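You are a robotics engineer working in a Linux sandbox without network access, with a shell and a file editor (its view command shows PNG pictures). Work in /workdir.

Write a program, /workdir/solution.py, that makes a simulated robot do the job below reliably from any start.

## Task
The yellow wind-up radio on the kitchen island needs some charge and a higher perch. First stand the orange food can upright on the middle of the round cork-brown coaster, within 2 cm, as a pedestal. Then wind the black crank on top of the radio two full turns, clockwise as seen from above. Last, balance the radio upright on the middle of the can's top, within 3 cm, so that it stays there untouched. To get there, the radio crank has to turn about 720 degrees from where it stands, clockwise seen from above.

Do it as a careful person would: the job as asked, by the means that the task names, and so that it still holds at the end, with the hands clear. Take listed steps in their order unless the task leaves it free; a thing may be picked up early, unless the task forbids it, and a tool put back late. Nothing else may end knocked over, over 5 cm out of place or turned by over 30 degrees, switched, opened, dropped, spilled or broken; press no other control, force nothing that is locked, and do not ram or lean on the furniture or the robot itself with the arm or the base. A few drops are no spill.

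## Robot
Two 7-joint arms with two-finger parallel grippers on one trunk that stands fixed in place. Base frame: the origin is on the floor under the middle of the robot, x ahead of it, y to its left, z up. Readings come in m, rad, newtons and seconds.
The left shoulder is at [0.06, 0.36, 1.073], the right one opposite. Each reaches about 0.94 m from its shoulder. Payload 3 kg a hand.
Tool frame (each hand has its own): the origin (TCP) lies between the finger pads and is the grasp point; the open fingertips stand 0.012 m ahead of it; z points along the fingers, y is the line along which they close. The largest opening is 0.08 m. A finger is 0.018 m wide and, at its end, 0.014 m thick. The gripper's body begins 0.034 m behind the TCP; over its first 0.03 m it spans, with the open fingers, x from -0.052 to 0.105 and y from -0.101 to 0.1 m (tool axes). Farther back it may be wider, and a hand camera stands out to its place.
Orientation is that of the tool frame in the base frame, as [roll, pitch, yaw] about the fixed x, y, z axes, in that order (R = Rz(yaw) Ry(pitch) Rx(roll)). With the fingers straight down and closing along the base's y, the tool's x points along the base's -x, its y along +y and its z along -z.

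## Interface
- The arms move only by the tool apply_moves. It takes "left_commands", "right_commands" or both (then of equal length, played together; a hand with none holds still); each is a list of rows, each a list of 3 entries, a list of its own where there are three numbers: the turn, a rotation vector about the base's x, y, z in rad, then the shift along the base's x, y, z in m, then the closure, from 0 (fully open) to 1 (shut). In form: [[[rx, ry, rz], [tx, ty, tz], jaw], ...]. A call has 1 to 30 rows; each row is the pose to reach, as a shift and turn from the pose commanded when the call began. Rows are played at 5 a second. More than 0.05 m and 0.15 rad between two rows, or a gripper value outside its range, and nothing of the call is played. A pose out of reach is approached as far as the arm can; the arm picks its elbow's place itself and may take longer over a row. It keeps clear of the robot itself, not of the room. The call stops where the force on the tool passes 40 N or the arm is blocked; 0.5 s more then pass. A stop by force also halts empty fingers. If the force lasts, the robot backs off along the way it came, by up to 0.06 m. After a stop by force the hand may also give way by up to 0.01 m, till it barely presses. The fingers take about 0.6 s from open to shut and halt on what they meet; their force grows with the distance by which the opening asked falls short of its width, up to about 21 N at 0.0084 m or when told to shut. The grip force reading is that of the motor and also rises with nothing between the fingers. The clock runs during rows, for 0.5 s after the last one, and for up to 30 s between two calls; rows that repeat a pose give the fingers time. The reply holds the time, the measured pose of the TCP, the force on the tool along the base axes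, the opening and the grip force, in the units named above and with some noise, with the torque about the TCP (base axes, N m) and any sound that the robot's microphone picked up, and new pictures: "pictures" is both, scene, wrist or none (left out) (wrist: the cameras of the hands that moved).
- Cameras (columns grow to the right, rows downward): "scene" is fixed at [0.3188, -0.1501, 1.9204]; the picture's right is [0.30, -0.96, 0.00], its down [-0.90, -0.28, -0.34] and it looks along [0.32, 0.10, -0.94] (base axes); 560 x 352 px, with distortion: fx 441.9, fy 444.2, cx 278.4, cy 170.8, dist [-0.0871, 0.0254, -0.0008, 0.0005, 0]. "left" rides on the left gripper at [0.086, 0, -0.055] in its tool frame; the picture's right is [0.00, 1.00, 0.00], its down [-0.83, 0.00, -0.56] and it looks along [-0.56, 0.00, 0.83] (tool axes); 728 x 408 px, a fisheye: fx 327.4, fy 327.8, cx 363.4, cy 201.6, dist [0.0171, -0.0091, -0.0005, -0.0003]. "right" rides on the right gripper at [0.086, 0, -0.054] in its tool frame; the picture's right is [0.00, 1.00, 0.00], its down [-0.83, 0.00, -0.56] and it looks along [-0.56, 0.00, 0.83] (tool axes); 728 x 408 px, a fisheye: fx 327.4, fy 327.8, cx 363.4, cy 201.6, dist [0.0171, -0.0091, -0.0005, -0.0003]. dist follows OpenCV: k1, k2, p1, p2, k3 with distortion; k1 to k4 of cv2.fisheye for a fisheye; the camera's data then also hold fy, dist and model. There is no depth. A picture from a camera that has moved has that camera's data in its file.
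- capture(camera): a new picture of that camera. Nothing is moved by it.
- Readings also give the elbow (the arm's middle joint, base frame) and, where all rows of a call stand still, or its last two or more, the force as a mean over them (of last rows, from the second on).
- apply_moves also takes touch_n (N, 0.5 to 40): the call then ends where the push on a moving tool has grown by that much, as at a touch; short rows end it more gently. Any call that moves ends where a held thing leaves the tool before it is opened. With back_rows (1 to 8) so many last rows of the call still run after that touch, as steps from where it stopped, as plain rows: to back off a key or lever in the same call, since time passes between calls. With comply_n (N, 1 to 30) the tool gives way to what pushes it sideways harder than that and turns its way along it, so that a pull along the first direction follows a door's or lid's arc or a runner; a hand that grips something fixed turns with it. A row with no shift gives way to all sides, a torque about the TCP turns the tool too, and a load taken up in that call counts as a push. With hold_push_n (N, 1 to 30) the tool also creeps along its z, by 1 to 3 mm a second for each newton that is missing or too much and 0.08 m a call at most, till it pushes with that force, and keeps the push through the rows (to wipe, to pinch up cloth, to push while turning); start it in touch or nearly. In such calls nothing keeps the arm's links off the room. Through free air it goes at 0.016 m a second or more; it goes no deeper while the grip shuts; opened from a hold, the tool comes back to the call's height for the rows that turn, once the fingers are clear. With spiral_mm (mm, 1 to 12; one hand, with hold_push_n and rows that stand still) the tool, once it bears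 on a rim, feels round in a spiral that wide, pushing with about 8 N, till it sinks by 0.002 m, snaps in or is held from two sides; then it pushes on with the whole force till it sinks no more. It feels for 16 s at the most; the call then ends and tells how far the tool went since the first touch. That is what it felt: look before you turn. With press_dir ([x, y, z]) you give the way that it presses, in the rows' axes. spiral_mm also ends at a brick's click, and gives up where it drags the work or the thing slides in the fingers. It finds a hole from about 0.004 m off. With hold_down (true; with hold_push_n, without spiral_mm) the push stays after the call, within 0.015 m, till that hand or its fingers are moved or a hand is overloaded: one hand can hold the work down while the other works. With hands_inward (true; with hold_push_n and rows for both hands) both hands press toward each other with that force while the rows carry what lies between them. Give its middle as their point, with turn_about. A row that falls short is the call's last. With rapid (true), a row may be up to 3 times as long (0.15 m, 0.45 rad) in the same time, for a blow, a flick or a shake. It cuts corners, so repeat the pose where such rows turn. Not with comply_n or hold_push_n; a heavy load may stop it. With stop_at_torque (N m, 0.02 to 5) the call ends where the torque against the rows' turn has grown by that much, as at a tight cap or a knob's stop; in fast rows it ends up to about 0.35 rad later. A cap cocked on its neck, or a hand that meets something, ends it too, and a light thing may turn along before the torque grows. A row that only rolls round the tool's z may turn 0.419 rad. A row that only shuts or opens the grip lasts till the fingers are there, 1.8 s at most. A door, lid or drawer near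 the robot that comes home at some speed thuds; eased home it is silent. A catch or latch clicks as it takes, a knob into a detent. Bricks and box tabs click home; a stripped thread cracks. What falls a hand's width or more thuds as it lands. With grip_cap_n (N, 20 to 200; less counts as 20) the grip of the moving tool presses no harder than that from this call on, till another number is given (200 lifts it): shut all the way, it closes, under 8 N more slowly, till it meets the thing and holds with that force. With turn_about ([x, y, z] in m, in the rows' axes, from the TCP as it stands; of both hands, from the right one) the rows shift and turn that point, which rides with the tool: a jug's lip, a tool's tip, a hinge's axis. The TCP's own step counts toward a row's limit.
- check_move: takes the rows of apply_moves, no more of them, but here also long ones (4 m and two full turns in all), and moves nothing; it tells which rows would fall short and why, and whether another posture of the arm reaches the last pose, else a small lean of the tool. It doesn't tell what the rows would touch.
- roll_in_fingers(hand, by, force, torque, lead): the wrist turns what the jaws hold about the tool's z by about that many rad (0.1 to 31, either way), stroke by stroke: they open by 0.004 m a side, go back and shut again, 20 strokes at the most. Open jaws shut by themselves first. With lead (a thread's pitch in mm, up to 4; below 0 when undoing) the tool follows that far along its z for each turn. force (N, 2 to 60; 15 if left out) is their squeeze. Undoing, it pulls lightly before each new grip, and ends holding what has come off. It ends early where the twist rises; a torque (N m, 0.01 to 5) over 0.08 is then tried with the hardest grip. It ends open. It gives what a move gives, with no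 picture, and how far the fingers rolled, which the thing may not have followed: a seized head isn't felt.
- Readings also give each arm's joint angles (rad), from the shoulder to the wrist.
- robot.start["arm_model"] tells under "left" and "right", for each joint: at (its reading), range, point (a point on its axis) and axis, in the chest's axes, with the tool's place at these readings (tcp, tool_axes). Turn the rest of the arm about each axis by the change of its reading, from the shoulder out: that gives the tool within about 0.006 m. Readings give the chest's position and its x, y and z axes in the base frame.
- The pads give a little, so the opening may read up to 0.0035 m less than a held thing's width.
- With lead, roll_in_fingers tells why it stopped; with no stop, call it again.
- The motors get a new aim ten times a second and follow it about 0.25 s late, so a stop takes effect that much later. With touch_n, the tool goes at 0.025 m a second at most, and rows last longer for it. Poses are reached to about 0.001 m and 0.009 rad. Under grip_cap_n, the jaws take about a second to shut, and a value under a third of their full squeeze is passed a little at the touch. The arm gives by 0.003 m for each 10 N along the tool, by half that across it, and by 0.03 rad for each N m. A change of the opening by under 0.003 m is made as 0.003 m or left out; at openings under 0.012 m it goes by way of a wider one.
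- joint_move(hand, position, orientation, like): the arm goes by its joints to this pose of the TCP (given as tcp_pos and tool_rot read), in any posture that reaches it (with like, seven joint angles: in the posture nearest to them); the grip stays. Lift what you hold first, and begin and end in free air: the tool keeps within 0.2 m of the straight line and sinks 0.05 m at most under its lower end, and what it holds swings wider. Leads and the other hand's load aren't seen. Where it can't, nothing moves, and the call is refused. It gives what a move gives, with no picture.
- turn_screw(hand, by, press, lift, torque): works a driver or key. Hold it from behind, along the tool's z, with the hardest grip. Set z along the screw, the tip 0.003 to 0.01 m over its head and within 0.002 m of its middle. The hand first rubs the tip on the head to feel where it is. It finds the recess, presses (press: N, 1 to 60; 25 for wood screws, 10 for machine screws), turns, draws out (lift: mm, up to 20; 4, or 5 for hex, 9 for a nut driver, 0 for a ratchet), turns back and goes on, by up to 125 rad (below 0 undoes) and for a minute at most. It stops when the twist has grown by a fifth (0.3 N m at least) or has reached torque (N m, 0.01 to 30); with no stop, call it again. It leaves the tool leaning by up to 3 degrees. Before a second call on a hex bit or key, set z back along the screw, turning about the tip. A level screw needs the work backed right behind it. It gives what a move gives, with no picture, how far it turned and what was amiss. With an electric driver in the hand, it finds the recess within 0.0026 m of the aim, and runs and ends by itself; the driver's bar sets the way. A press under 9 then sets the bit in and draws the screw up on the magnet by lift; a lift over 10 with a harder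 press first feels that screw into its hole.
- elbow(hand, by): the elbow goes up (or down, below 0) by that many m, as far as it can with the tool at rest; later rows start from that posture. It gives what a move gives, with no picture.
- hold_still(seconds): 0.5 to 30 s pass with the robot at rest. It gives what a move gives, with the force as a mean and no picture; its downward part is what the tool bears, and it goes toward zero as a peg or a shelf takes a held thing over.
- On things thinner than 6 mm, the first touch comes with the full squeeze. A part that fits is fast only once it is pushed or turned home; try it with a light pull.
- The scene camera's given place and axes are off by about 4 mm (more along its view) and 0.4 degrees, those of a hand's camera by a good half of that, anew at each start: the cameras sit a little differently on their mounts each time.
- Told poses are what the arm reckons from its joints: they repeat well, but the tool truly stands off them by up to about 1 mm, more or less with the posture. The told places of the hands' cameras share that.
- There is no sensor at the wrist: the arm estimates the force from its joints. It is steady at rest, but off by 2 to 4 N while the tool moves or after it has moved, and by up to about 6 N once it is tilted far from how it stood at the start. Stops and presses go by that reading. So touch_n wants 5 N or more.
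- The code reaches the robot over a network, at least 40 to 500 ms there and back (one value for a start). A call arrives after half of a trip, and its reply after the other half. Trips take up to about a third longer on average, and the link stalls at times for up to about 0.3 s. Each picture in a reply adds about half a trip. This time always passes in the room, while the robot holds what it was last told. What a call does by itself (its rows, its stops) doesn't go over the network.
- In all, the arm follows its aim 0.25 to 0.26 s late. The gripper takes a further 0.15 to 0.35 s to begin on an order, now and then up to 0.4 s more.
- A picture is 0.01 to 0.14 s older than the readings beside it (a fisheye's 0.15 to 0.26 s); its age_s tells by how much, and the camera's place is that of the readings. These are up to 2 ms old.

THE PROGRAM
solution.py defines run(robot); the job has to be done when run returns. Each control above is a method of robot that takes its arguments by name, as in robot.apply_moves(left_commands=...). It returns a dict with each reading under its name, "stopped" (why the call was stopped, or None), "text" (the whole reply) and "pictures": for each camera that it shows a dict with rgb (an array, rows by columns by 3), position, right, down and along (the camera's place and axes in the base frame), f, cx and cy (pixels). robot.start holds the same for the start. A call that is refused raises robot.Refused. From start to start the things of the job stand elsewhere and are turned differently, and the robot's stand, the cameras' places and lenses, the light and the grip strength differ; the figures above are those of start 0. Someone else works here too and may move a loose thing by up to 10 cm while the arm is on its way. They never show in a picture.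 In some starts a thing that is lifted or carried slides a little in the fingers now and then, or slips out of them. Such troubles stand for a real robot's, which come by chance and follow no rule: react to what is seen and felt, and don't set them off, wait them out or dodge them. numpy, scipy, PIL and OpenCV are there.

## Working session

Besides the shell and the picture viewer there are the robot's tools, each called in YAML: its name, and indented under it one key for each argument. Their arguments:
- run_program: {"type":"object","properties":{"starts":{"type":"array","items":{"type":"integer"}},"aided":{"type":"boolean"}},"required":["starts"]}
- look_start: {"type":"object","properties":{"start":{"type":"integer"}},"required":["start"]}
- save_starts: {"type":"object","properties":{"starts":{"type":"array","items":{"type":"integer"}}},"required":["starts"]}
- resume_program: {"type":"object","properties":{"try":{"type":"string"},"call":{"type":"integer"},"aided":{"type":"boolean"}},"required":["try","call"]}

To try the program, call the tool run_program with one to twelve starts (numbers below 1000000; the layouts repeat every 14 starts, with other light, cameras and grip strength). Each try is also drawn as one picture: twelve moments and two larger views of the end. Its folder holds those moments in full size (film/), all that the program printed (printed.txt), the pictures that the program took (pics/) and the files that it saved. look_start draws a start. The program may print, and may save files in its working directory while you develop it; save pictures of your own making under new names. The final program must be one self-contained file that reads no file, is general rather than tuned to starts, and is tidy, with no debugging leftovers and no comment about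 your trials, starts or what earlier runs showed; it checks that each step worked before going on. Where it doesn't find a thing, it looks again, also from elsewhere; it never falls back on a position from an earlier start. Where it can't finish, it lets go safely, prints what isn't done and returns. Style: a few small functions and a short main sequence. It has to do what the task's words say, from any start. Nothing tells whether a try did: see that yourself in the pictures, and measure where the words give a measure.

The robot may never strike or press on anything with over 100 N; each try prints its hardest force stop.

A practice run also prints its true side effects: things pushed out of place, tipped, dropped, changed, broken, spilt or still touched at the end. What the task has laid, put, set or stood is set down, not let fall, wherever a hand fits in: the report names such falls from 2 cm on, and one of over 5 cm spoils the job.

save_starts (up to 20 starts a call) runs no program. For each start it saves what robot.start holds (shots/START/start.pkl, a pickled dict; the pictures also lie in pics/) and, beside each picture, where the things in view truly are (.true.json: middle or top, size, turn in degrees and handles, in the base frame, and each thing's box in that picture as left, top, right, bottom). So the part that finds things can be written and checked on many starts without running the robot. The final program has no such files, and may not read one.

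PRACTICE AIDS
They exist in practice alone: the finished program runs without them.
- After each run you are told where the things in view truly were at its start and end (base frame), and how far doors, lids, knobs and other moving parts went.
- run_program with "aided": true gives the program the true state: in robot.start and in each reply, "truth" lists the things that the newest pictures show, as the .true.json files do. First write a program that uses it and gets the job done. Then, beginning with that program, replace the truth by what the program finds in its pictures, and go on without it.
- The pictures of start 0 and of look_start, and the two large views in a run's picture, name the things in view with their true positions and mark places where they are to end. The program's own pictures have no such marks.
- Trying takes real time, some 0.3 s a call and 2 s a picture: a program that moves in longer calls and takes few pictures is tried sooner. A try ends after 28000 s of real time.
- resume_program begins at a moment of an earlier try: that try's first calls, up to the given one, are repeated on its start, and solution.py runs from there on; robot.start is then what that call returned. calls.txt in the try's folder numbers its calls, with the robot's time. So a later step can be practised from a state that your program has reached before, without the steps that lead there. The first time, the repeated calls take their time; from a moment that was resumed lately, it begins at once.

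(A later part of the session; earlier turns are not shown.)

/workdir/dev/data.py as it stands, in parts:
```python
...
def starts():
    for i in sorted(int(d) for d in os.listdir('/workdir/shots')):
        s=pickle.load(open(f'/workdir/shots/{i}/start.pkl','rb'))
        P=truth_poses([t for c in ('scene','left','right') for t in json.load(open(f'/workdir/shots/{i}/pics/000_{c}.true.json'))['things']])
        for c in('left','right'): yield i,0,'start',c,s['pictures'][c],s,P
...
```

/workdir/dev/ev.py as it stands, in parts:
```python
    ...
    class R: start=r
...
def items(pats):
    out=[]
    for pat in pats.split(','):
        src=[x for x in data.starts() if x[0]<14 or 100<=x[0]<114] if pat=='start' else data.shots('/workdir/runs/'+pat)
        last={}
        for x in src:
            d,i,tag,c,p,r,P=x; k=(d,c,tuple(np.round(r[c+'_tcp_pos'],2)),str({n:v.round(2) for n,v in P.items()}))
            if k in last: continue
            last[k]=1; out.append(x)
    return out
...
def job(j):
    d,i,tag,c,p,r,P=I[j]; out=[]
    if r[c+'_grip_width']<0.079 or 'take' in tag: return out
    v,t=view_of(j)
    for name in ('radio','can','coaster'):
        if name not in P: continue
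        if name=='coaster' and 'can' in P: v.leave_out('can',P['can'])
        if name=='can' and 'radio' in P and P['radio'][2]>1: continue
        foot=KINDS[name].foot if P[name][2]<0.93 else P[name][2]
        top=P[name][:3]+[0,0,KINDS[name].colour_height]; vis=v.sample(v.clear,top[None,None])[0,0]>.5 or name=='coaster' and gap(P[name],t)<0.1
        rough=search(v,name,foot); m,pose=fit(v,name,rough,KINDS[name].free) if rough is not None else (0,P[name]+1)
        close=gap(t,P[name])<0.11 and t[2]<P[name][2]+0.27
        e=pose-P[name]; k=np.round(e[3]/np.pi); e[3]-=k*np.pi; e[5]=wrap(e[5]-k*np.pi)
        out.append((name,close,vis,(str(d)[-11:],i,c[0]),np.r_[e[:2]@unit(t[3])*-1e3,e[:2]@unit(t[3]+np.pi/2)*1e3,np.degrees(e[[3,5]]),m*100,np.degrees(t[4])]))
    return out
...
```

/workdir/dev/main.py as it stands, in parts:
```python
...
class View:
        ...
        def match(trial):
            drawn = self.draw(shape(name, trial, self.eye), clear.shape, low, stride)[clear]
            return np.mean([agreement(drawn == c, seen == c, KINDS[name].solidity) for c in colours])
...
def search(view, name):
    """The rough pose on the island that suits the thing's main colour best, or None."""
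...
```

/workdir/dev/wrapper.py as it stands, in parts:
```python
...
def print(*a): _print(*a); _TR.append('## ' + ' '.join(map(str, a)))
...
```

run_program:
  starts: [300,301,302,303,304,305,306,307,308,309]
  aided: true

```text
start 300: the program ran to its end; ended at 221 s after 92 calls; force stops 0; side effects: none; picture: runs/017_start300/film.png
truly, at the start (base frame, m): peaches can middle [0.605, 0.049, 0.965], turned -21.0 degrees; coaster middle [0.579, 0.275, 0.913], turned -1.0 degrees; radio crank middle [0.868, -0.121, 1.021], turned to -0.0 degrees (shut 0.0, open 360.0); crank weather radio middle [0.868, -0.087, 0.958], turned -90.0 degrees; radio band dial middle [0.824, -0.129, 0.94], turned to 0.0 degrees (shut 0.0, open 120.0); radio switch middle [0.824, -0.081, 0.943], turned to -0.0 degrees (shut 0.0, open 30.0)
truly, at the end (base frame, m): peaches can middle [0.58, 0.274, 0.971], turned 0.0 degrees; coaster middle [0.579, 0.275, 0.913], turned -1.0 degrees; radio crank middle [0.579, 0.243, 1.137], turned to 724.9 degrees (shut 0.0, open 360.0); crank weather radio middle [0.581, 0.277, 1.074], turned -90.0 degrees; radio switch middle [0.538, 0.283, 1.058], turned to -0.0 degrees (shut 0.0, open 30.0); radio band dial middle [0.537, 0.235, 1.056], turned to 0.0 degrees (shut 0.0, open 120.0)
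truly, parts that move: radio crank turns from 0 (shut) to 360 (open) degrees: -0 at the start, -0.2 to 724.9 on the way, 724.9 at the end; radio band dial turns from 0 (shut) to 120 (open) degrees: 0 at the start, 0 to 0 on the way, 0 at the end; radio switch turns from 0 (shut) to 30 (open) degrees: -0 at the start, -0 to -0 on the way, -0 at the end; island right drawer slides from 0 (shut) to 390 (open) mm: 0 at the start, 0 to 0 on the way, 0 at the end; island middle top drawer slides from 0 (shut) to 390 (open) mm: 0 at the start, 0 to 0 on the way, 0 at the end; kitchen scale tare button slides from 0 (shut) to 2 (open) mm: -0 at the start, -0 to -0 on the way, -0 at the end
Done: the wound radio stands on the can on the coaster

start 301: the program ran to its end; ended at 212 s after 94 calls; force stops 0; side effects: none; picture: runs/017_start301/film.png
truly, at the start (base frame, m): peaches can middle [0.581, -0.049, 0.965], turned 133.0 degrees; coaster middle [0.616, 0.173, 0.913], turned 142.0 degrees; radio crank middle [0.755, -0.152, 1.021], turned to -0.0 degrees (shut 0.0, open 360.0); crank weather radio middle [0.755, -0.118, 0.958], turned -90.0 degrees; radio band dial middle [0.711, -0.16, 0.94], turned to 0.0 degrees (shut 0.0, open 120.0); radio switch middle [0.711, -0.112, 0.943], turned to -0.0 degrees (shut 0.0, open 30.0)
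truly, at the end (base frame, m): peaches can middle [0.617, 0.172, 0.971], turned 153.0 degrees; coaster middle [0.616, 0.173, 0.913], turned 142.0 degrees; radio crank middle [0.614, 0.14, 1.137], turned to 725.8 degrees (shut 0.0, open 360.0); crank weather radio middle [0.617, 0.174, 1.074], turned -90.0 degrees; radio switch middle [0.573, 0.18, 1.059], turned to -0.0 degrees (shut 0.0, open 30.0); radio band dial middle [0.572, 0.132, 1.056], turned to 0.0 degrees (shut 0.0, open 120.0)
truly, parts that move: radio crank turns from 0 (shut) to 360 (open) degrees: -0 at the start, -0.3 to 725.8 on the way, 725.8 at the end; radio band dial turns from 0 (shut) to 120 (open) degrees: 0 at the start, 0 to 0 on the way, 0 at the end; radio switch turns from 0 (shut) to 30 (open) degrees: -0 at the start, -0 to -0 on the way, -0 at the end; island right drawer slides from 0 (shut) to 390 (open) mm: 0 at the start, 0 to 0 on the way, 0 at the end; island middle top drawer slides from 0 (shut) to 390 (open) mm: 0 at the start, 0 to 0 on the way, 0 at the end; kitchen scale tare button slides from 0 (shut) to 2 (open) mm: -0 at the start, -0 to -0 on the way, -0 at the end
Done: the wound radio stands on the can on the coaster

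start 302: the program ran to its end; ended at 254 s after 93 calls; force stops 0; side effects: none; picture: runs/017_start302/film.png
truly, at the start (base frame, m): peaches can middle [0.617, 0.14, 0.965], turned 117.0 degrees; coaster middle [0.708, 0.346, 0.913], turned 16.0 degrees; radio crank middle [0.804, -0.163, 1.021], turned to -0.0 degrees (shut 0.0, open 360.0); crank weather radio middle [0.804, -0.129, 0.958], turned -90.0 degrees; radio band dial middle [0.76, -0.171, 0.94], turned to 0.0 degrees (shut 0.0, open 120.0); radio switch middle [0.76, -0.123, 0.943], turned to -0.0 degrees (shut 0.0, open 30.0)
truly, at the end (base frame, m): peaches can middle [0.71, 0.345, 0.971], turned 137.0 degrees; coaster middle [0.708, 0.346, 0.913], turned 16.0 degrees; radio crank middle [0.708, 0.313, 1.137], turned to 724.6 degrees (shut 0.0, open 360.0); crank weather radio middle [0.711, 0.347, 1.074], turned -90.0 degrees; radio switch middle [0.667, 0.352, 1.058], turned to -0.0 degrees (shut 0.0, open 30.0); radio band dial middle [0.667, 0.304, 1.056], turned to 0.0 degrees (shut 0.0, open 120.0)
truly, parts that move: radio crank turns from 0 (shut) to 360 (open) degrees: -0 at the start, -0.1 to 724.6 on the way, 724.6 at the end; radio band dial turns from 0 (shut) to 120 (open) degrees: 0 at the start, 0 to 0 on the way, 0 at the end; radio switch turns from 0 (shut) to 30 (open) degrees: -0 at the start, -0 to -0 on the way, -0 at the end; island right drawer slides from 0 (shut) to 390 (open) mm: 0 at the start, 0 to 0 on the way, 0 at the end; island middle top drawer slides from 0 (shut) to 390 (open) mm: 0 at the start, 0 to 0 on the way, 0 at the end; kitchen scale tare button slides from 0 (shut) to 2 (open) mm: -0 at the start, -0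 to -0 on the way, -0 at the end
Done: the wound radio stands on the can on the coaster

start 303: the program ran to its end; ended at 201 s after 90 calls; force stops 0; side effects: none; picture: runs/017_start303/film.png
truly, at the start (base frame, m): peaches can middle [0.706, -0.041, 0.965], turned -1.0 degrees; coaster middle [0.61, 0.099, 0.913], turned -81.0 degrees; radio crank middle [0.881, -0.153, 1.021], turned to -0.0 degrees (shut 0.0, open 360.0); crank weather radio middle [0.881, -0.119, 0.958], turned -90.0 degrees
truly, at the end (base frame, m): peaches can middle [0.611, 0.1, 0.971], turned 13.0 degrees; coaster middle [0.61, 0.099, 0.913], turned -81.0 degrees; radio crank middle [0.61, 0.068, 1.137], turned to 724.0 degrees (shut 0.0, open 360.0); crank weather radio middle [0.612, 0.102, 1.074], turned -90.0 degrees; radio switch middle [0.568, 0.108, 1.059], turned to -0.0 degrees (shut 0.0, open 30.0); radio band dial middle [0.568, 0.06, 1.056], turned to 0.0 degrees (shut 0.0, open 120.0)
truly, parts that move: radio crank turns from 0 (shut) to 360 (open) degrees: -0 at the start, -0 to 724 on the way, 724 at the end; radio switch turns from 0 (shut) to 30 (open) degrees: -0 at the start, -0 to -0 on the way, -0 at the end; radio band dial turns from 0 (shut) to 120 (open) degrees: 0 at the start, 0 to 0 on the way, 0 at the end; island right drawer slides from 0 (shut) to 390 (open) mm: 0 at the start, 0 to 0 on the way, 0 at the end
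Done: the wound radio stands on the can on the coaster

start 304: the program ran to its end; ended at 228 s after 92 calls; force stops 0; side effects: none; picture: runs/017_start304/film.png
truly, at the start (base frame, m): peaches can middle [0.693, -0.05, 0.965], turned 41.0 degrees; coaster middle [0.656, 0.225, 0.913], turned 94.0 degrees; radio crank middle [0.797, -0.091, 1.021], turned to -0.0 degrees (shut 0.0, open 360.0); crank weather radio middle [0.797, -0.057, 0.958], turned -90.0 degrees
truly, at the end (base frame, m): peaches can middle [0.659, 0.224, 0.971], turned 61.0 degrees; coaster middle [0.656, 0.225, 0.913], turned 94.0 degrees; radio crank middle [0.655, 0.193, 1.137], turned to 726.3 degrees (shut 0.0, open 360.0); crank weather radio middle [0.659, 0.226, 1.074], turned -90.0 degrees; radio switch middle [0.615, 0.232, 1.059], turned to -0.0 degrees (shut 0.0, open 30.0); radio band dial middle [0.615, 0.184, 1.056], turned to 0.0 degrees (shut 0.0, open 120.0)
truly, parts that move: radio crank turns from 0 (shut) to 360 (open) degrees: -0 at the start, -0 to 726.3 on the way, 726.3 at the end; radio switch turns from 0 (shut) to 30 (open) degrees: -0 at the start, -0 to -0 on the way, -0 at the end; radio band dial turns from 0 (shut) to 120 (open) degrees: 0 at the start, 0 to 0 on the way, 0 at the end; island right drawer slides from 0 (shut) to 390 (open) mm: 0 at the start, 0 to 0 on the way, 0 at the end; island middle top drawer slides from 0 (shut) to 390 (open) mm: 0 at the start, 0 to 0 on the way, 0 at the end; kitchen scale tare button slides from 0 (shut) to 2 (open) mm: -0 at the start, -0 to -0 on the way, -0 at the end
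Done: the wound radio stands on the can on the coaster

start 305: the program ran to its end; ended at 224 s after 102 calls; force stops 0; side effects: none; picture: runs/017_start305/film.png
truly, at the start (base frame, m): peaches can middle [0.747, -0.044, 0.965], turned -36.0 degrees; coaster middle [0.65, 0.133, 0.913], turned -80.0 degrees; radio crank middle [0.861, -0.183, 1.021], turned to -0.0 degrees (shut 0.0, open 360.0); crank weather radio middle [0.861, -0.149, 0.958], turned -90.0 degrees; white paper bag middle [0.94, 0.29, 0.999]; cereal bowl middle [0.88, 0.1, 0.941], turned 180.0 degrees
truly, at the end (base frame, m): peaches can middle [0.652, 0.135, 0.971], turned -18.0 degrees; coaster middle [0.65, 0.133, 0.913], turned -80.0 degrees; radio crank middle [0.65, 0.104, 1.137], turned to 726.3 degrees (shut 0.0, open 360.0); crank weather radio middle [0.653, 0.137, 1.074], turned -90.0 degrees; radio switch middle [0.609, 0.143, 1.059], turned to -0.0 degrees (shut 0.0, open 30.0); radio band dial middle [0.609, 0.095, 1.056], turned to 0.0 degrees (shut 0.0, open 120.0)
truly, parts that move: radio crank turns from 0 (shut) to 360 (open) degrees: -0 at the start, -0.7 to 726.3 on the way, 726.3 at the end; radio switch turns from 0 (shut) to 30 (open) degrees: -0 at the start, -0 to -0 on the way, -0 at the end; radio band dial turns from 0 (shut) to 120 (open) degrees: 0 at the start, 0 to 0 on the way, 0 at the end; island right drawer slides from 0 (shut) to 390 (open) mm: 0 at the start, 0 to 0 on the way, 0 at the end
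Trying again: the can slid in the fingers
Done: the wound radio stands on the can on the coaster

start 306: the program ran to its end; ended at 239 s after 93 calls; force stops 0; side effects: none; picture: runs/017_start306/film.png
truly, at the start (base frame, m): peaches can middle [0.711, 0.095, 0.965], turned 123.0 degrees; coaster middle [0.543, 0.112, 0.913], turned -77.0 degrees; radio crank middle [0.855, -0.221, 1.021], turned to -0.0 degrees (shut 0.0, open 360.0); crank weather radio middle [0.855, -0.187, 0.958], turned -90.0 degrees; white paper bag middle [0.94, 0.29, 0.999]; radio band dial middle [0.811, -0.229, 0.94], turned to 0.0 degrees (shut 0.0, open 120.0); cereal bowl middle [0.88, 0.1, 0.941], turned 180.0 degrees; radio switch middle [0.811, -0.181, 0.943], turned to -0.0 degrees (shut 0.0, open 30.0)
truly, at the end (base frame, m): peaches can middle [0.545, 0.11, 0.971], turned 118.0 degrees; coaster middle [0.543, 0.112, 0.913], turned -77.0 degrees; radio crank middle [0.54, 0.082, 1.137], turned to 727.4 degrees (shut 0.0, open 360.0); crank weather radio middle [0.544, 0.115, 1.074], turned -89.0 degrees; radio switch middle [0.5, 0.121, 1.059], turned to -0.0 degrees (shut 0.0, open 30.0); radio band dial middle [0.5, 0.073, 1.056], turned to 0.0 degrees (shut 0.0, open 120.0)
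truly, parts that move: radio crank turns from 0 (shut) to 360 (open) degrees: -0 at the start, -0 to 727.4 on the way, 727.4 at the end; radio band dial turns from 0 (shut) to 120 (open) degrees: 0 at the start, 0 to 0 on the way, 0 at the end; radio switch turns from 0 (shut) to 30 (open) degrees: -0 at the start, -0 to -0 on the way, -0 at the end; island right drawer slides from 0 (shut) to 390 (open) mm: 0 at the start, 0 to 0 on the way, 0 at the end; island middle top drawer slides from 0 (shut) to 390 (open) mm: 0 at the start, 0 to 0 on the way, 0 at the end; coin bank lid turns from 0 (shut) to 90 (open) degrees: -0 at the start, -0 to -0 on the way, -0 at the end
Done: the wound radio stands on the can on the coaster

start 307: the program ran to its end; ended at 261 s after 108 calls; force stops 0; side effects: none; picture: runs/017_start307/film.png
truly, at the start (base frame, m): peaches can middle [0.618, -0.063, 0.965], turned 18.0 degrees; coaster middle [0.546, 0.105, 0.913], turned -82.0 degrees; radio crank middle [0.886, -0.205, 1.021], turned to -0.0 degrees (shut 0.0, open 360.0); crank weather radio middle [0.886, -0.171, 0.958], turned -90.0 degrees
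truly, at the end (base frame, m): peaches can middle [0.548, 0.105, 0.971], turned 16.0 degrees; coaster middle [0.546, 0.105, 0.913], turned -82.0 degrees; radio crank middle [0.545, 0.073, 1.137], turned to 725.2 degrees (shut 0.0, open 360.0); crank weather radio middle [0.548, 0.107, 1.074], turned -90.0 degrees; radio switch middle [0.504, 0.113, 1.059], turned to -0.0 degrees (shut 0.0, open 30.0); radio band dial middle [0.504, 0.065, 1.056], turned to 0.0 degrees (shut 0.0, open 120.0)
truly, parts that move: radio crank turns from 0 (shut) to 360 (open) degrees: -0 at the start, -0.6 to 725.2 on the way, 725.2 at the end; radio switch turns from 0 (shut) to 30 (open) degrees: -0 at the start, -0 to -0 on the way, -0 at the end; radio band dial turns from 0 (shut) to 120 (open) degrees: 0 at the start, 0 to 0 on the way, 0 at the end; island right drawer slides from 0 (shut) to 390 (open) mm: 0 at the start, 0 to 0 on the way, 0 at the end; coin bank lid turns from 0 (shut) to 90 (open) degrees: -0 at the start, -0 to -0 on the way, -0 at the end
Trying again: the right hand lost its hold
Done: the wound radio stands on the can on the coaster

start 308: the program ran to its end; ended at 231 s after 92 calls; force stops 0; side effects: none; picture: runs/017_start308/film.png
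truly, at the start (base frame, m): peaches can middle [0.592, -0.059, 0.965], turned 148.0 degrees; coaster middle [0.726, 0.085, 0.913], turned -170.0 degrees; radio crank middle [0.77, -0.227, 1.021], turned to -0.0 degrees (shut 0.0, open 360.0); crank weather radio middle [0.77, -0.193, 0.958], turned -90.0 degrees
truly, at the end (base frame, m): peaches can middle [0.728, 0.085, 0.971], turned 164.0 degrees; coaster middle [0.726, 0.085, 0.913], turned -170.0 degrees; radio crank middle [0.724, 0.052, 1.137], turned to 725.4 degrees (shut 0.0, open 360.0); crank weather radio middle [0.727, 0.086, 1.074], turned -90.0 degrees
truly, parts that move: radio crank turns from 0 (shut) to 360 (open) degrees: -0 at the start, -0.6 to 725.4 on the way, 725.4 at the end; radio switch turns from 0 (shut) to 30 (open) degrees: -0 at the start, -0 to -0 on the way, -0 at the end; radio band dial turns from 0 (shut) to 120 (open) degrees: 0 at the start, 0 to 0 on the way, 0 at the end; island right drawer slides from 0 (shut) to 390 (open) mm: 0 at the start, 0 to 0 on the way, 0 at the end; island middle top drawer slides from 0 (shut) to 390 (open) mm: 0 at the start, 0 to 0 on the way, 0 at the end
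Done: the wound radio stands on the can on the coaster

start 309: the program ran to its end; ended at 231 s after 90 calls; force stops 0; side effects: none; picture: runs/017_start309/film.png
truly, at the start (base frame, m): peaches can middle [0.722, 0.134, 0.965], turned 32.0 degrees; coaster middle [0.567, 0.069, 0.913], turned 54.0 degrees; radio crank middle [0.771, -0.216, 1.021], turned to -0.0 degrees (shut 0.0, open 360.0); crank weather radio middle [0.771, -0.182, 0.958], turned -90.0 degrees; radio band dial middle [0.727, -0.224, 0.94], turned to 0.0 degrees (shut 0.0, open 120.0); radio switch middle [0.727, -0.176, 0.943], turned to -0.0 degrees (shut 0.0, open 30.0)
truly, at the end (base frame, m): peaches can middle [0.569, 0.067, 0.971], turned 22.0 degrees; coaster middle [0.567, 0.069, 0.913], turned 54.0 degrees; radio crank middle [0.567, 0.035, 1.137], turned to 725.8 degrees (shut 0.0, open 360.0); crank weather radio middle [0.57, 0.069, 1.074], turned -90.0 degrees; radio switch middle [0.527, 0.075, 1.059], turned to -0.0 degrees (shut 0.0, open 30.0)
truly, parts that move: radio crank turns from 0 (shut) to 360 (open) degrees: -0 at the start, -0.3 to 725.8 on the way, 725.8 at the end; radio band dial turns from 0 (shut) to 120 (open) degrees: 0 at the start, 0 to 0 on the way, 0 at the end; radio switch turns from 0 (shut) to 30 (open) degrees: -0 at the start, -0 to -0 on the way, -0 at the end; island right drawer slides from 0 (shut) to 390 (open) mm: 0 at the start, 0 to 0 on the way, 0 at the end; island middle top drawer slides from 0 (shut) to 390 (open) mm: 0 at the start, 0 to 0 on the way, 0 at the end
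Done: the wound radio stands on the can on the coaster
```

```bash
cd /workdir; cat > dev/stats.py <<'EOF'
import sys,glob,re,numpy as np
np.set_printoptions(precision=1,suppress=True,linewidth=170)
S={};F={}
for pat in sys.argv[1].split(','):
  for d in sorted(glob.glob('/workdir/runs/'+pat)):
    try: L=open(d+'/trace.txt').read().split('\n')
    except FileNotFoundError: continue
    best={};tag=None
    for l in L+['end']:
        m=re.match(r'\s+fit (\w+) ([\d.]+) (\[.*?\])(?: err(\[.*\]))?',l)
        if m:
            if m[4] and float(m[2])>best.get(m[1],(-1,))[0]: best[m[1]]=(float(m[2]),[float(x) for x in m[4][1:-1].split()])
            continue
        for k,(mm,e) in best.items(): S.setdefault((tag,k),[]).append((d[14:]+':'+pic,mm,e))
        best={}; p=l.split()
        if ' pic' in l: tag=p[3].replace('/find/look','').replace('/look','').replace('stand_can','SC').replace('draw_radio_near','DR').replace('wind_crank','WC').replace('perch_radio','PR').replace('/take_knob','')+('F' if 'radio/find' in p[3] else ''); pic=re.search(r'pic(\d+)',l)[1]+':'+p[2]
        f=re.search(r'F\[(.*?)\]',l)
        if f: F.setdefault(p[3],[]).append((np.linalg.norm([float(x) for x in f[1].split()]),d[14:]+':'+p[0]))
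        if '!!' in l or ('STOP' in l and 'set_down' not in l) or l.startswith('## T') or l.startswith('## G'): print(d[14:],l[:150])
for k,v in sorted(S.items()):
    M=np.array([x[1] for x in v]); E=np.array([x[2] for x in v]); ok=M>0.3; G=np.hypot(E[:,0],E[:,1])*ok
    lo=np.argsort(np.where(ok,M,9))[0]
    print(k,len(v),'miss',(~ok).sum(),'low %.2f'%M[lo],v[lo][0],'rms',np.sqrt((E[ok]**2).mean(0))[[0,1,2,3,5]],'worst',v[G.argmax()][0],E[G.argmax(),:2])
print([(k,'%.0f'%max(v)[0],max(v)[1]) for k,v in F.items() if max(v)[0]>8.5])
EOF
python dev/stats.py '016*,017*'; python dev/tr.py 017_start307 | head -20
```

```text
016_start10 8 17.4 l stand_can/take [ 0.691 -0.049  1.032] F[ 0.5 -1.5  1.6] w0.0799 STOP stopped in row 12 (left hand): the force on the tool changed by as muc
016_start10 ## Trying again: the fingers did not get around the can
016_start12 82 203.7 r perch_radio/go [ 0.651 -0.059  1.131] F[-0.8 -0.7 -0.4] w0.0495 STOP stopped in row 11 (right hand): the held thing left the tool; the comm
016_start12 ## Trying again: the right hand lost its hold
016_start8 ## Trying again: the can slid in the fingers
016_start9 ## Trying again: the can is no longer between the fingers
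017_start305 ## Trying again: the can slid in the fingers
017_start307 12 25.4 r stand_can/carry/go [ 0.546 -0.066  1.031] F[ 1.2 -0.1  3.4] w0.053 STOP stopped in row 4 (right hand): the held thing left the tool; the com
017_start307 ## Trying again: the right hand lost its hold
('DR/inspect', 'radio') 17 miss 0 low 0.60 017_start300:6:r rms [2.3 0.8 0.  1.  1.9] worst 016_start12:8:r [ 3.  -1.9]
('DR/take', 'radio') 17 miss 0 low 0.49 017_start300:7:r rms [1.1 0.8 0.  1.  2.1] worst 017_start306:9:r [2.1 0.5]
('PR', 'can') 17 miss 0 low 0.36 016_start11:19:r rms [ 8.1 11.9  3.   6.9  0. ] worst 017_start302:21:r [16.5 24.3]
('PR/inspect', 'can') 19 miss 0 low 0.42 017_start306:17:r rms [0.9 0.7 3.  0.  0. ] worst 016_start11:15:l [2.2 0.7]
('PR/inspect', 'coaster') 19 miss 0 low 0.85 017_start304:15:l rms [0.9 1.3 0.  0.  0. ] worst 017_start307:22:r [-1.1 -2.3]
('PR/inspect', 'radio') 19 miss 0 low 0.76 016_start10:20:l rms [0.7 1.1 0.  0.5 0.7] worst 016_start12:18:r [ 1.6 -1.7]
('PR/lift', 'radio') 28 miss 0 low 0.59 017_start306:21:r rms [0.6 1.  1.7 0.4 0.7] worst 016_start10:22:l [0.  2.4]
('PR/take', 'radio') 18 miss 0 low 0.70 017_start306:19:r rms [0.7 1.2 0.  0.5 0.7] worst 016_start12:19:r [ 0.4 -2.5]
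('PRF', 'radio') 17 miss 0 low 0.53 016_start8:24:l rms [ 3.   4.5  0.   3.9 41. ] worst 017_start307:28:r [  1.8 -11.3]
('SC', 'coaster') 23 miss 0 low 0.88 017_start307:11:l rms [0.8 0.9 0.  0.  0. ] worst 017_start306:6:l [-0.3  1.8]
('SC/inspect', 'can') 45 miss 2 low 0.47 016_start10:2:l rms [1.6 1.6 3.  0.  0. ] worst 017_start307:5:l [ 3.6 -6. ]
('SC/inspect', 'coaster') 45 miss 2 low 0.64 017_start307:1:r rms [1.7 1.5 0.  0.  0. ] worst 016_start12:2:r [ 4.9 -3. ]
('SC/lift', 'can') 20 miss 0 low 0.61 016_start9:7:l rms [2.  1.2 4.9 0.  0. ] worst 017_start305:3:r [-4.8 -1.5]
('SC/take', 'can') 21 miss 1 low 0.63 016_start9:6:l rms [1.  0.8 3.  0.  0. ] worst 016_start10:4:l [2.9 0.8]
('WC/inspect', 'radio') 69 miss 0 low 0.64 017_start308:12:r rms [0.9 0.6 0.  0.5 0.9] worst 016_start5:12:r [-2.1  1.4]
('WC/take', 'radio') 52 miss 0 low 0.51 017_start301:12:r rms [0.9 0.7 0.  0.5 0.8] worst 017_start307:18:r [-2.   0.3]
('find', 'can') 17 miss 0 low 0.35 017_start300:0:r rms [4.  3.6 3.  0.  0. ] worst 017_start302:0:r [7.2 5.8]
('find', 'coaster') 19 miss 2 low 0.69 017_start300:0:r rms [3.1 5.  0.  0.  0. ] worst 017_start301:0:r [ -1.4 -12.1]
('find', 'radio') 17 miss 0 low 0.50 017_start300:0:r rms [4.  4.4 0.  1.9 5.8] worst 016_start10:0:r [-9.4 -4.5]
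[('perch_radio/lift/go', '11', '017_start305:89'), ('perch_radio/lift/look', '11', '017_start305:90'), ('perch_radio/go', '9', '017_start304:84'), ('perch_radio/carry/go', '10', '017_start307:97')]
===== 017_start307
3r p0 find [0.886 -0.173 0.910 -90 0 -0] ca 0.60[1 -5] co 0.69[-3 -5] ra 0.56[-0 -6 -3 0 7]
5r p1 SC/inspect [0.618 -0.063 0.910 0 0 0] ca 0.70[-2 -2] co 0.64[-0 -3]
8r p2 SC/take [0.618 -0.063 0.910 0 0 0] ca 0.78[-0 -1]
11r p3 SC/lift [0.618 -0.064 0.943 0 0 0] ca 0.76[-2 -1 z5]
12 25.4 r stand_can/carry/go [ 0.546 -0.066  1.031] F[ 1.2 -0.1  3.4] w0.053 STOP stopped in row 4 (right hand): the held thing left the tool; the comma
## Trying again: the right hand lost its hold
16r p4 SC/inspect [0.574 -0.061 0.910 0 0 0] ca 0.00[-24 -39] co 0.71[-1 -4]
17l p5 SC/inspect [0.574 -0.061 0.910 0 0 0] ca 0.66[4 -6]
19r p6 SC/inspect [0.574 -0.061 0.910 0 0 0] ca 0.71[-2 -3] co 0.78[-1 -3]
22l p7 SC/inspect [0.574 -0.061 0.910 0 0 0] ca 0.56[-1 0] co 0.91[-3 -1]
25l p8 SC/take [0.574 -0.061 0.910 0 0 0] ca 0.63[0 -0]
28l p9 SC/lift [0.574 -0.061 0.944 0 0 0] ca 0.62[-1 0 z4]
31l p10 SC [0.545 0.103 0.943 0 0 0] co 0.94[0 0]
33l p11 SC [0.547 0.105 0.944 0 0 0] co 0.88[0 0]
39l p12 SC/inspect [0.548 0.105 0.916 0 0 0] ca 0.58[0 -1] co 0.93[0 -1]
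42r p13 DR/inspect [0.886 -0.173 0.910 -90 0 -0] ra 0.63[2 -0 -1 0 0]
45r p14 DR/take [0.886 -0.173 0.910 -90 0 -0] ra 0.53[-1 1 -2 0 -3]
53r p15 WC/inspect [0.718 -0.174 0.910 -68 0 21] ra 0.74[-1 1 -0 0 -1]
56r p16 WC/take [0.718 -0.174 0.910 -68 0 21] ra 0.68[-2 0 -0 0 -1]
```

View /workdir/runs/017_start302/film.png

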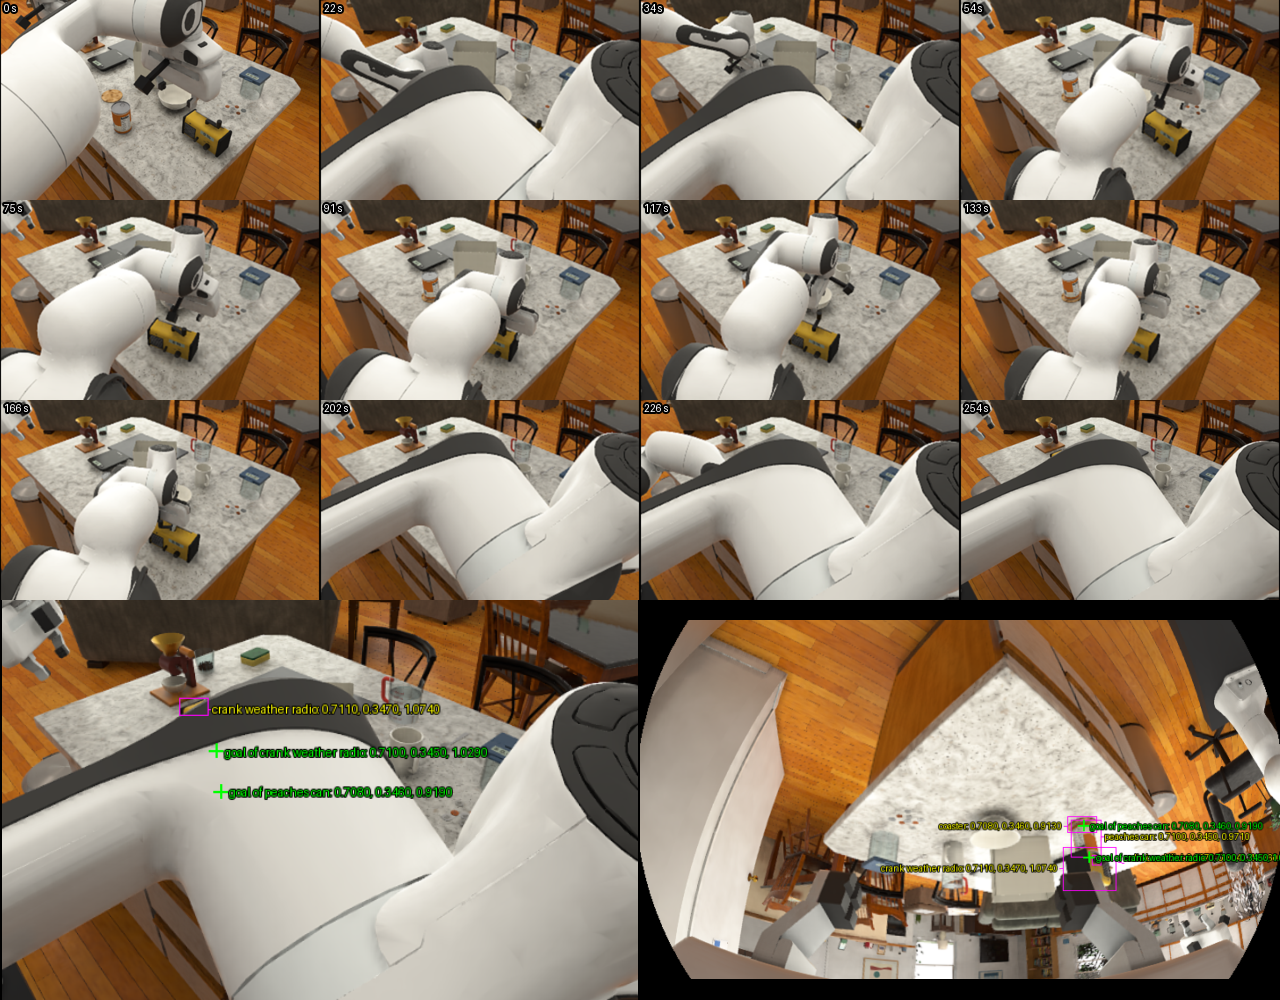

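save_starts:
  starts: [51234,61873,77001,88123,99456,123457,234568,345679,456780,567891,678902,789013,890124,901235,912346,13579,24680,35791,46802,57913]

```text
shots/51234: start.pkl, pics/000_scene.true.json, pics/000_right.true.json, pics/000_left.true.json
shots/61873: start.pkl, pics/000_scene.true.json, pics/000_right.true.json, pics/000_left.true.json
shots/77001: start.pkl, pics/000_scene.true.json, pics/000_right.true.json, pics/000_left.true.json
shots/88123: start.pkl, pics/000_scene.true.json, pics/000_right.true.json, pics/000_left.true.json
shots/99456: start.pkl, pics/000_scene.true.json, pics/000_right.true.json, pics/000_left.true.json
shots/123457: start.pkl, pics/000_scene.true.json, pics/000_right.true.json, pics/000_left.true.json
shots/234568: start.pkl, pics/000_scene.true.json, pics/000_right.true.json, pics/000_left.true.json
shots/345679: start.pkl, pics/000_scene.true.json, pics/000_right.true.json, pics/000_left.true.json
shots/456780: start.pkl, pics/000_scene.true.json, pics/000_right.true.json, pics/000_left.true.json
shots/567891: start.pkl, pics/000_scene.true.json, pics/000_right.true.json, pics/000_left.true.json
shots/678902: start.pkl, pics/000_scene.true.json, pics/000_right.true.json, pics/000_left.true.json
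shots/789013: start.pkl, pics/000_scene.true.json, pics/000_right.true.json, pics/000_left.true.json
shots/890124: start.pkl, pics/000_scene.true.json, pics/000_right.true.json, pics/000_left.true.json
shots/901235: start.pkl, pics/000_scene.true.json, pics/000_right.true.json, pics/000_left.true.json
shots/912346: start.pkl, pics/000_scene.true.json, pics/000_right.true.json, pics/000_left.true.json
shots/13579: start.pkl, pics/000_scene.true.json, pics/000_right.true.json, pics/000_left.true.json
shots/24680: start.pkl, pics/000_scene.true.json, pics/000_right.true.json, pics/000_left.true.json
shots/35791: start.pkl, pics/000_scene.true.json, pics/000_right.true.json, pics/000_left.true.json
shots/46802: start.pkl, pics/000_scene.true.json, pics/000_right.true.json, pics/000_left.true.json
shots/57913: start.pkl, pics/000_scene.true.json, pics/000_right.true.json, pics/000_left.true.json
```

```bash
cd /workdir/dev; cat > const.py <<'EOF'
import data,numpy as np
from scipy.spatial.transform import Rotation as R
np.set_printoptions(precision=3,suppress=True,linewidth=170)
A=[];K=set()
for i,_,_,c,p,s,P in data.starts():
    m=R.from_euler('xyz',s[c+'_tool_rot']).inv(); 
    K.add((p['rgb'].shape,p.get('model'),len(p['dist'])))
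    A.append([p['f'],p['cx'],p['cy'],*m.apply(np.array(p['position'])-s[c+'_tcp_pos']),*m.apply(p['along'])[[0,2]],*s['chest position'],P['can'][2] if 'can' in P else .91,s[c+'_tcp_pos'][0],s[c+'_tcp_pos'][2]])
A=np.array(A); print(len(A),K); print(A.min(0)); print(A.max(0))
EOF
python const.py; sed -i 's/ if x\[0\]<14 or 100<=x\[0\]<114\]/ if x[0]>=200]/' ev.py; sed -i 's/rough=search(v,name,foot)/rough=search(v,name)/' ev.py; python ev.py start
```

```text
160 {((408, 728, 3), 'fisheye', 4)}
[327.4   363.4   201.6     0.086  -0.002  -0.055  -0.565   0.825  -0.     -0.      1.073   0.91    0.415   1.223]
[327.4   363.4   201.6     0.088   0.002  -0.054  -0.561   0.828   0.      0.      1.073   0.91    0.645   1.331]
can far 80 good 80 mean [ 0.6 -1.5  0.   0.  62.6] std [ 1.9  3.1  0.   0.  12.1] low [42.4 44.9 48.7 49.1 49.5]
coaster far 80 good 80 mean [ 0.9 -1.9  0.   0.  90.6] std [2.  3.4 0.  0.  4.3] low [73.8 76.2 77.1 79.  80.5]
radio far 80 good 68 mean [ 1.  -4.6  2.1  4.3 57. ] std [ 8.1  7.6 20.  53.2  7.6] low [30.  30.4 37.7 40.4 41. ]
    wrong ('201', 0, 'l') [45.   6.6 26.5 90.7 40.3  0. ]
    wrong ('204', 0, 'l') [-23.  -30.  -50.3  86.   42.8   0.1]
    wrong ('210', 0, 'l') [-30.1 -27.6 -44.4  55.4  38.5  -0. ]
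    wrong ('215', 0, 'l') [ 35.3 -21.4  59.8 137.5  35.9  -0.1]
    wrong ('51234', 0, 'l') [-15.2 -33.   85.4  85.2  35.9  -0. ]
```

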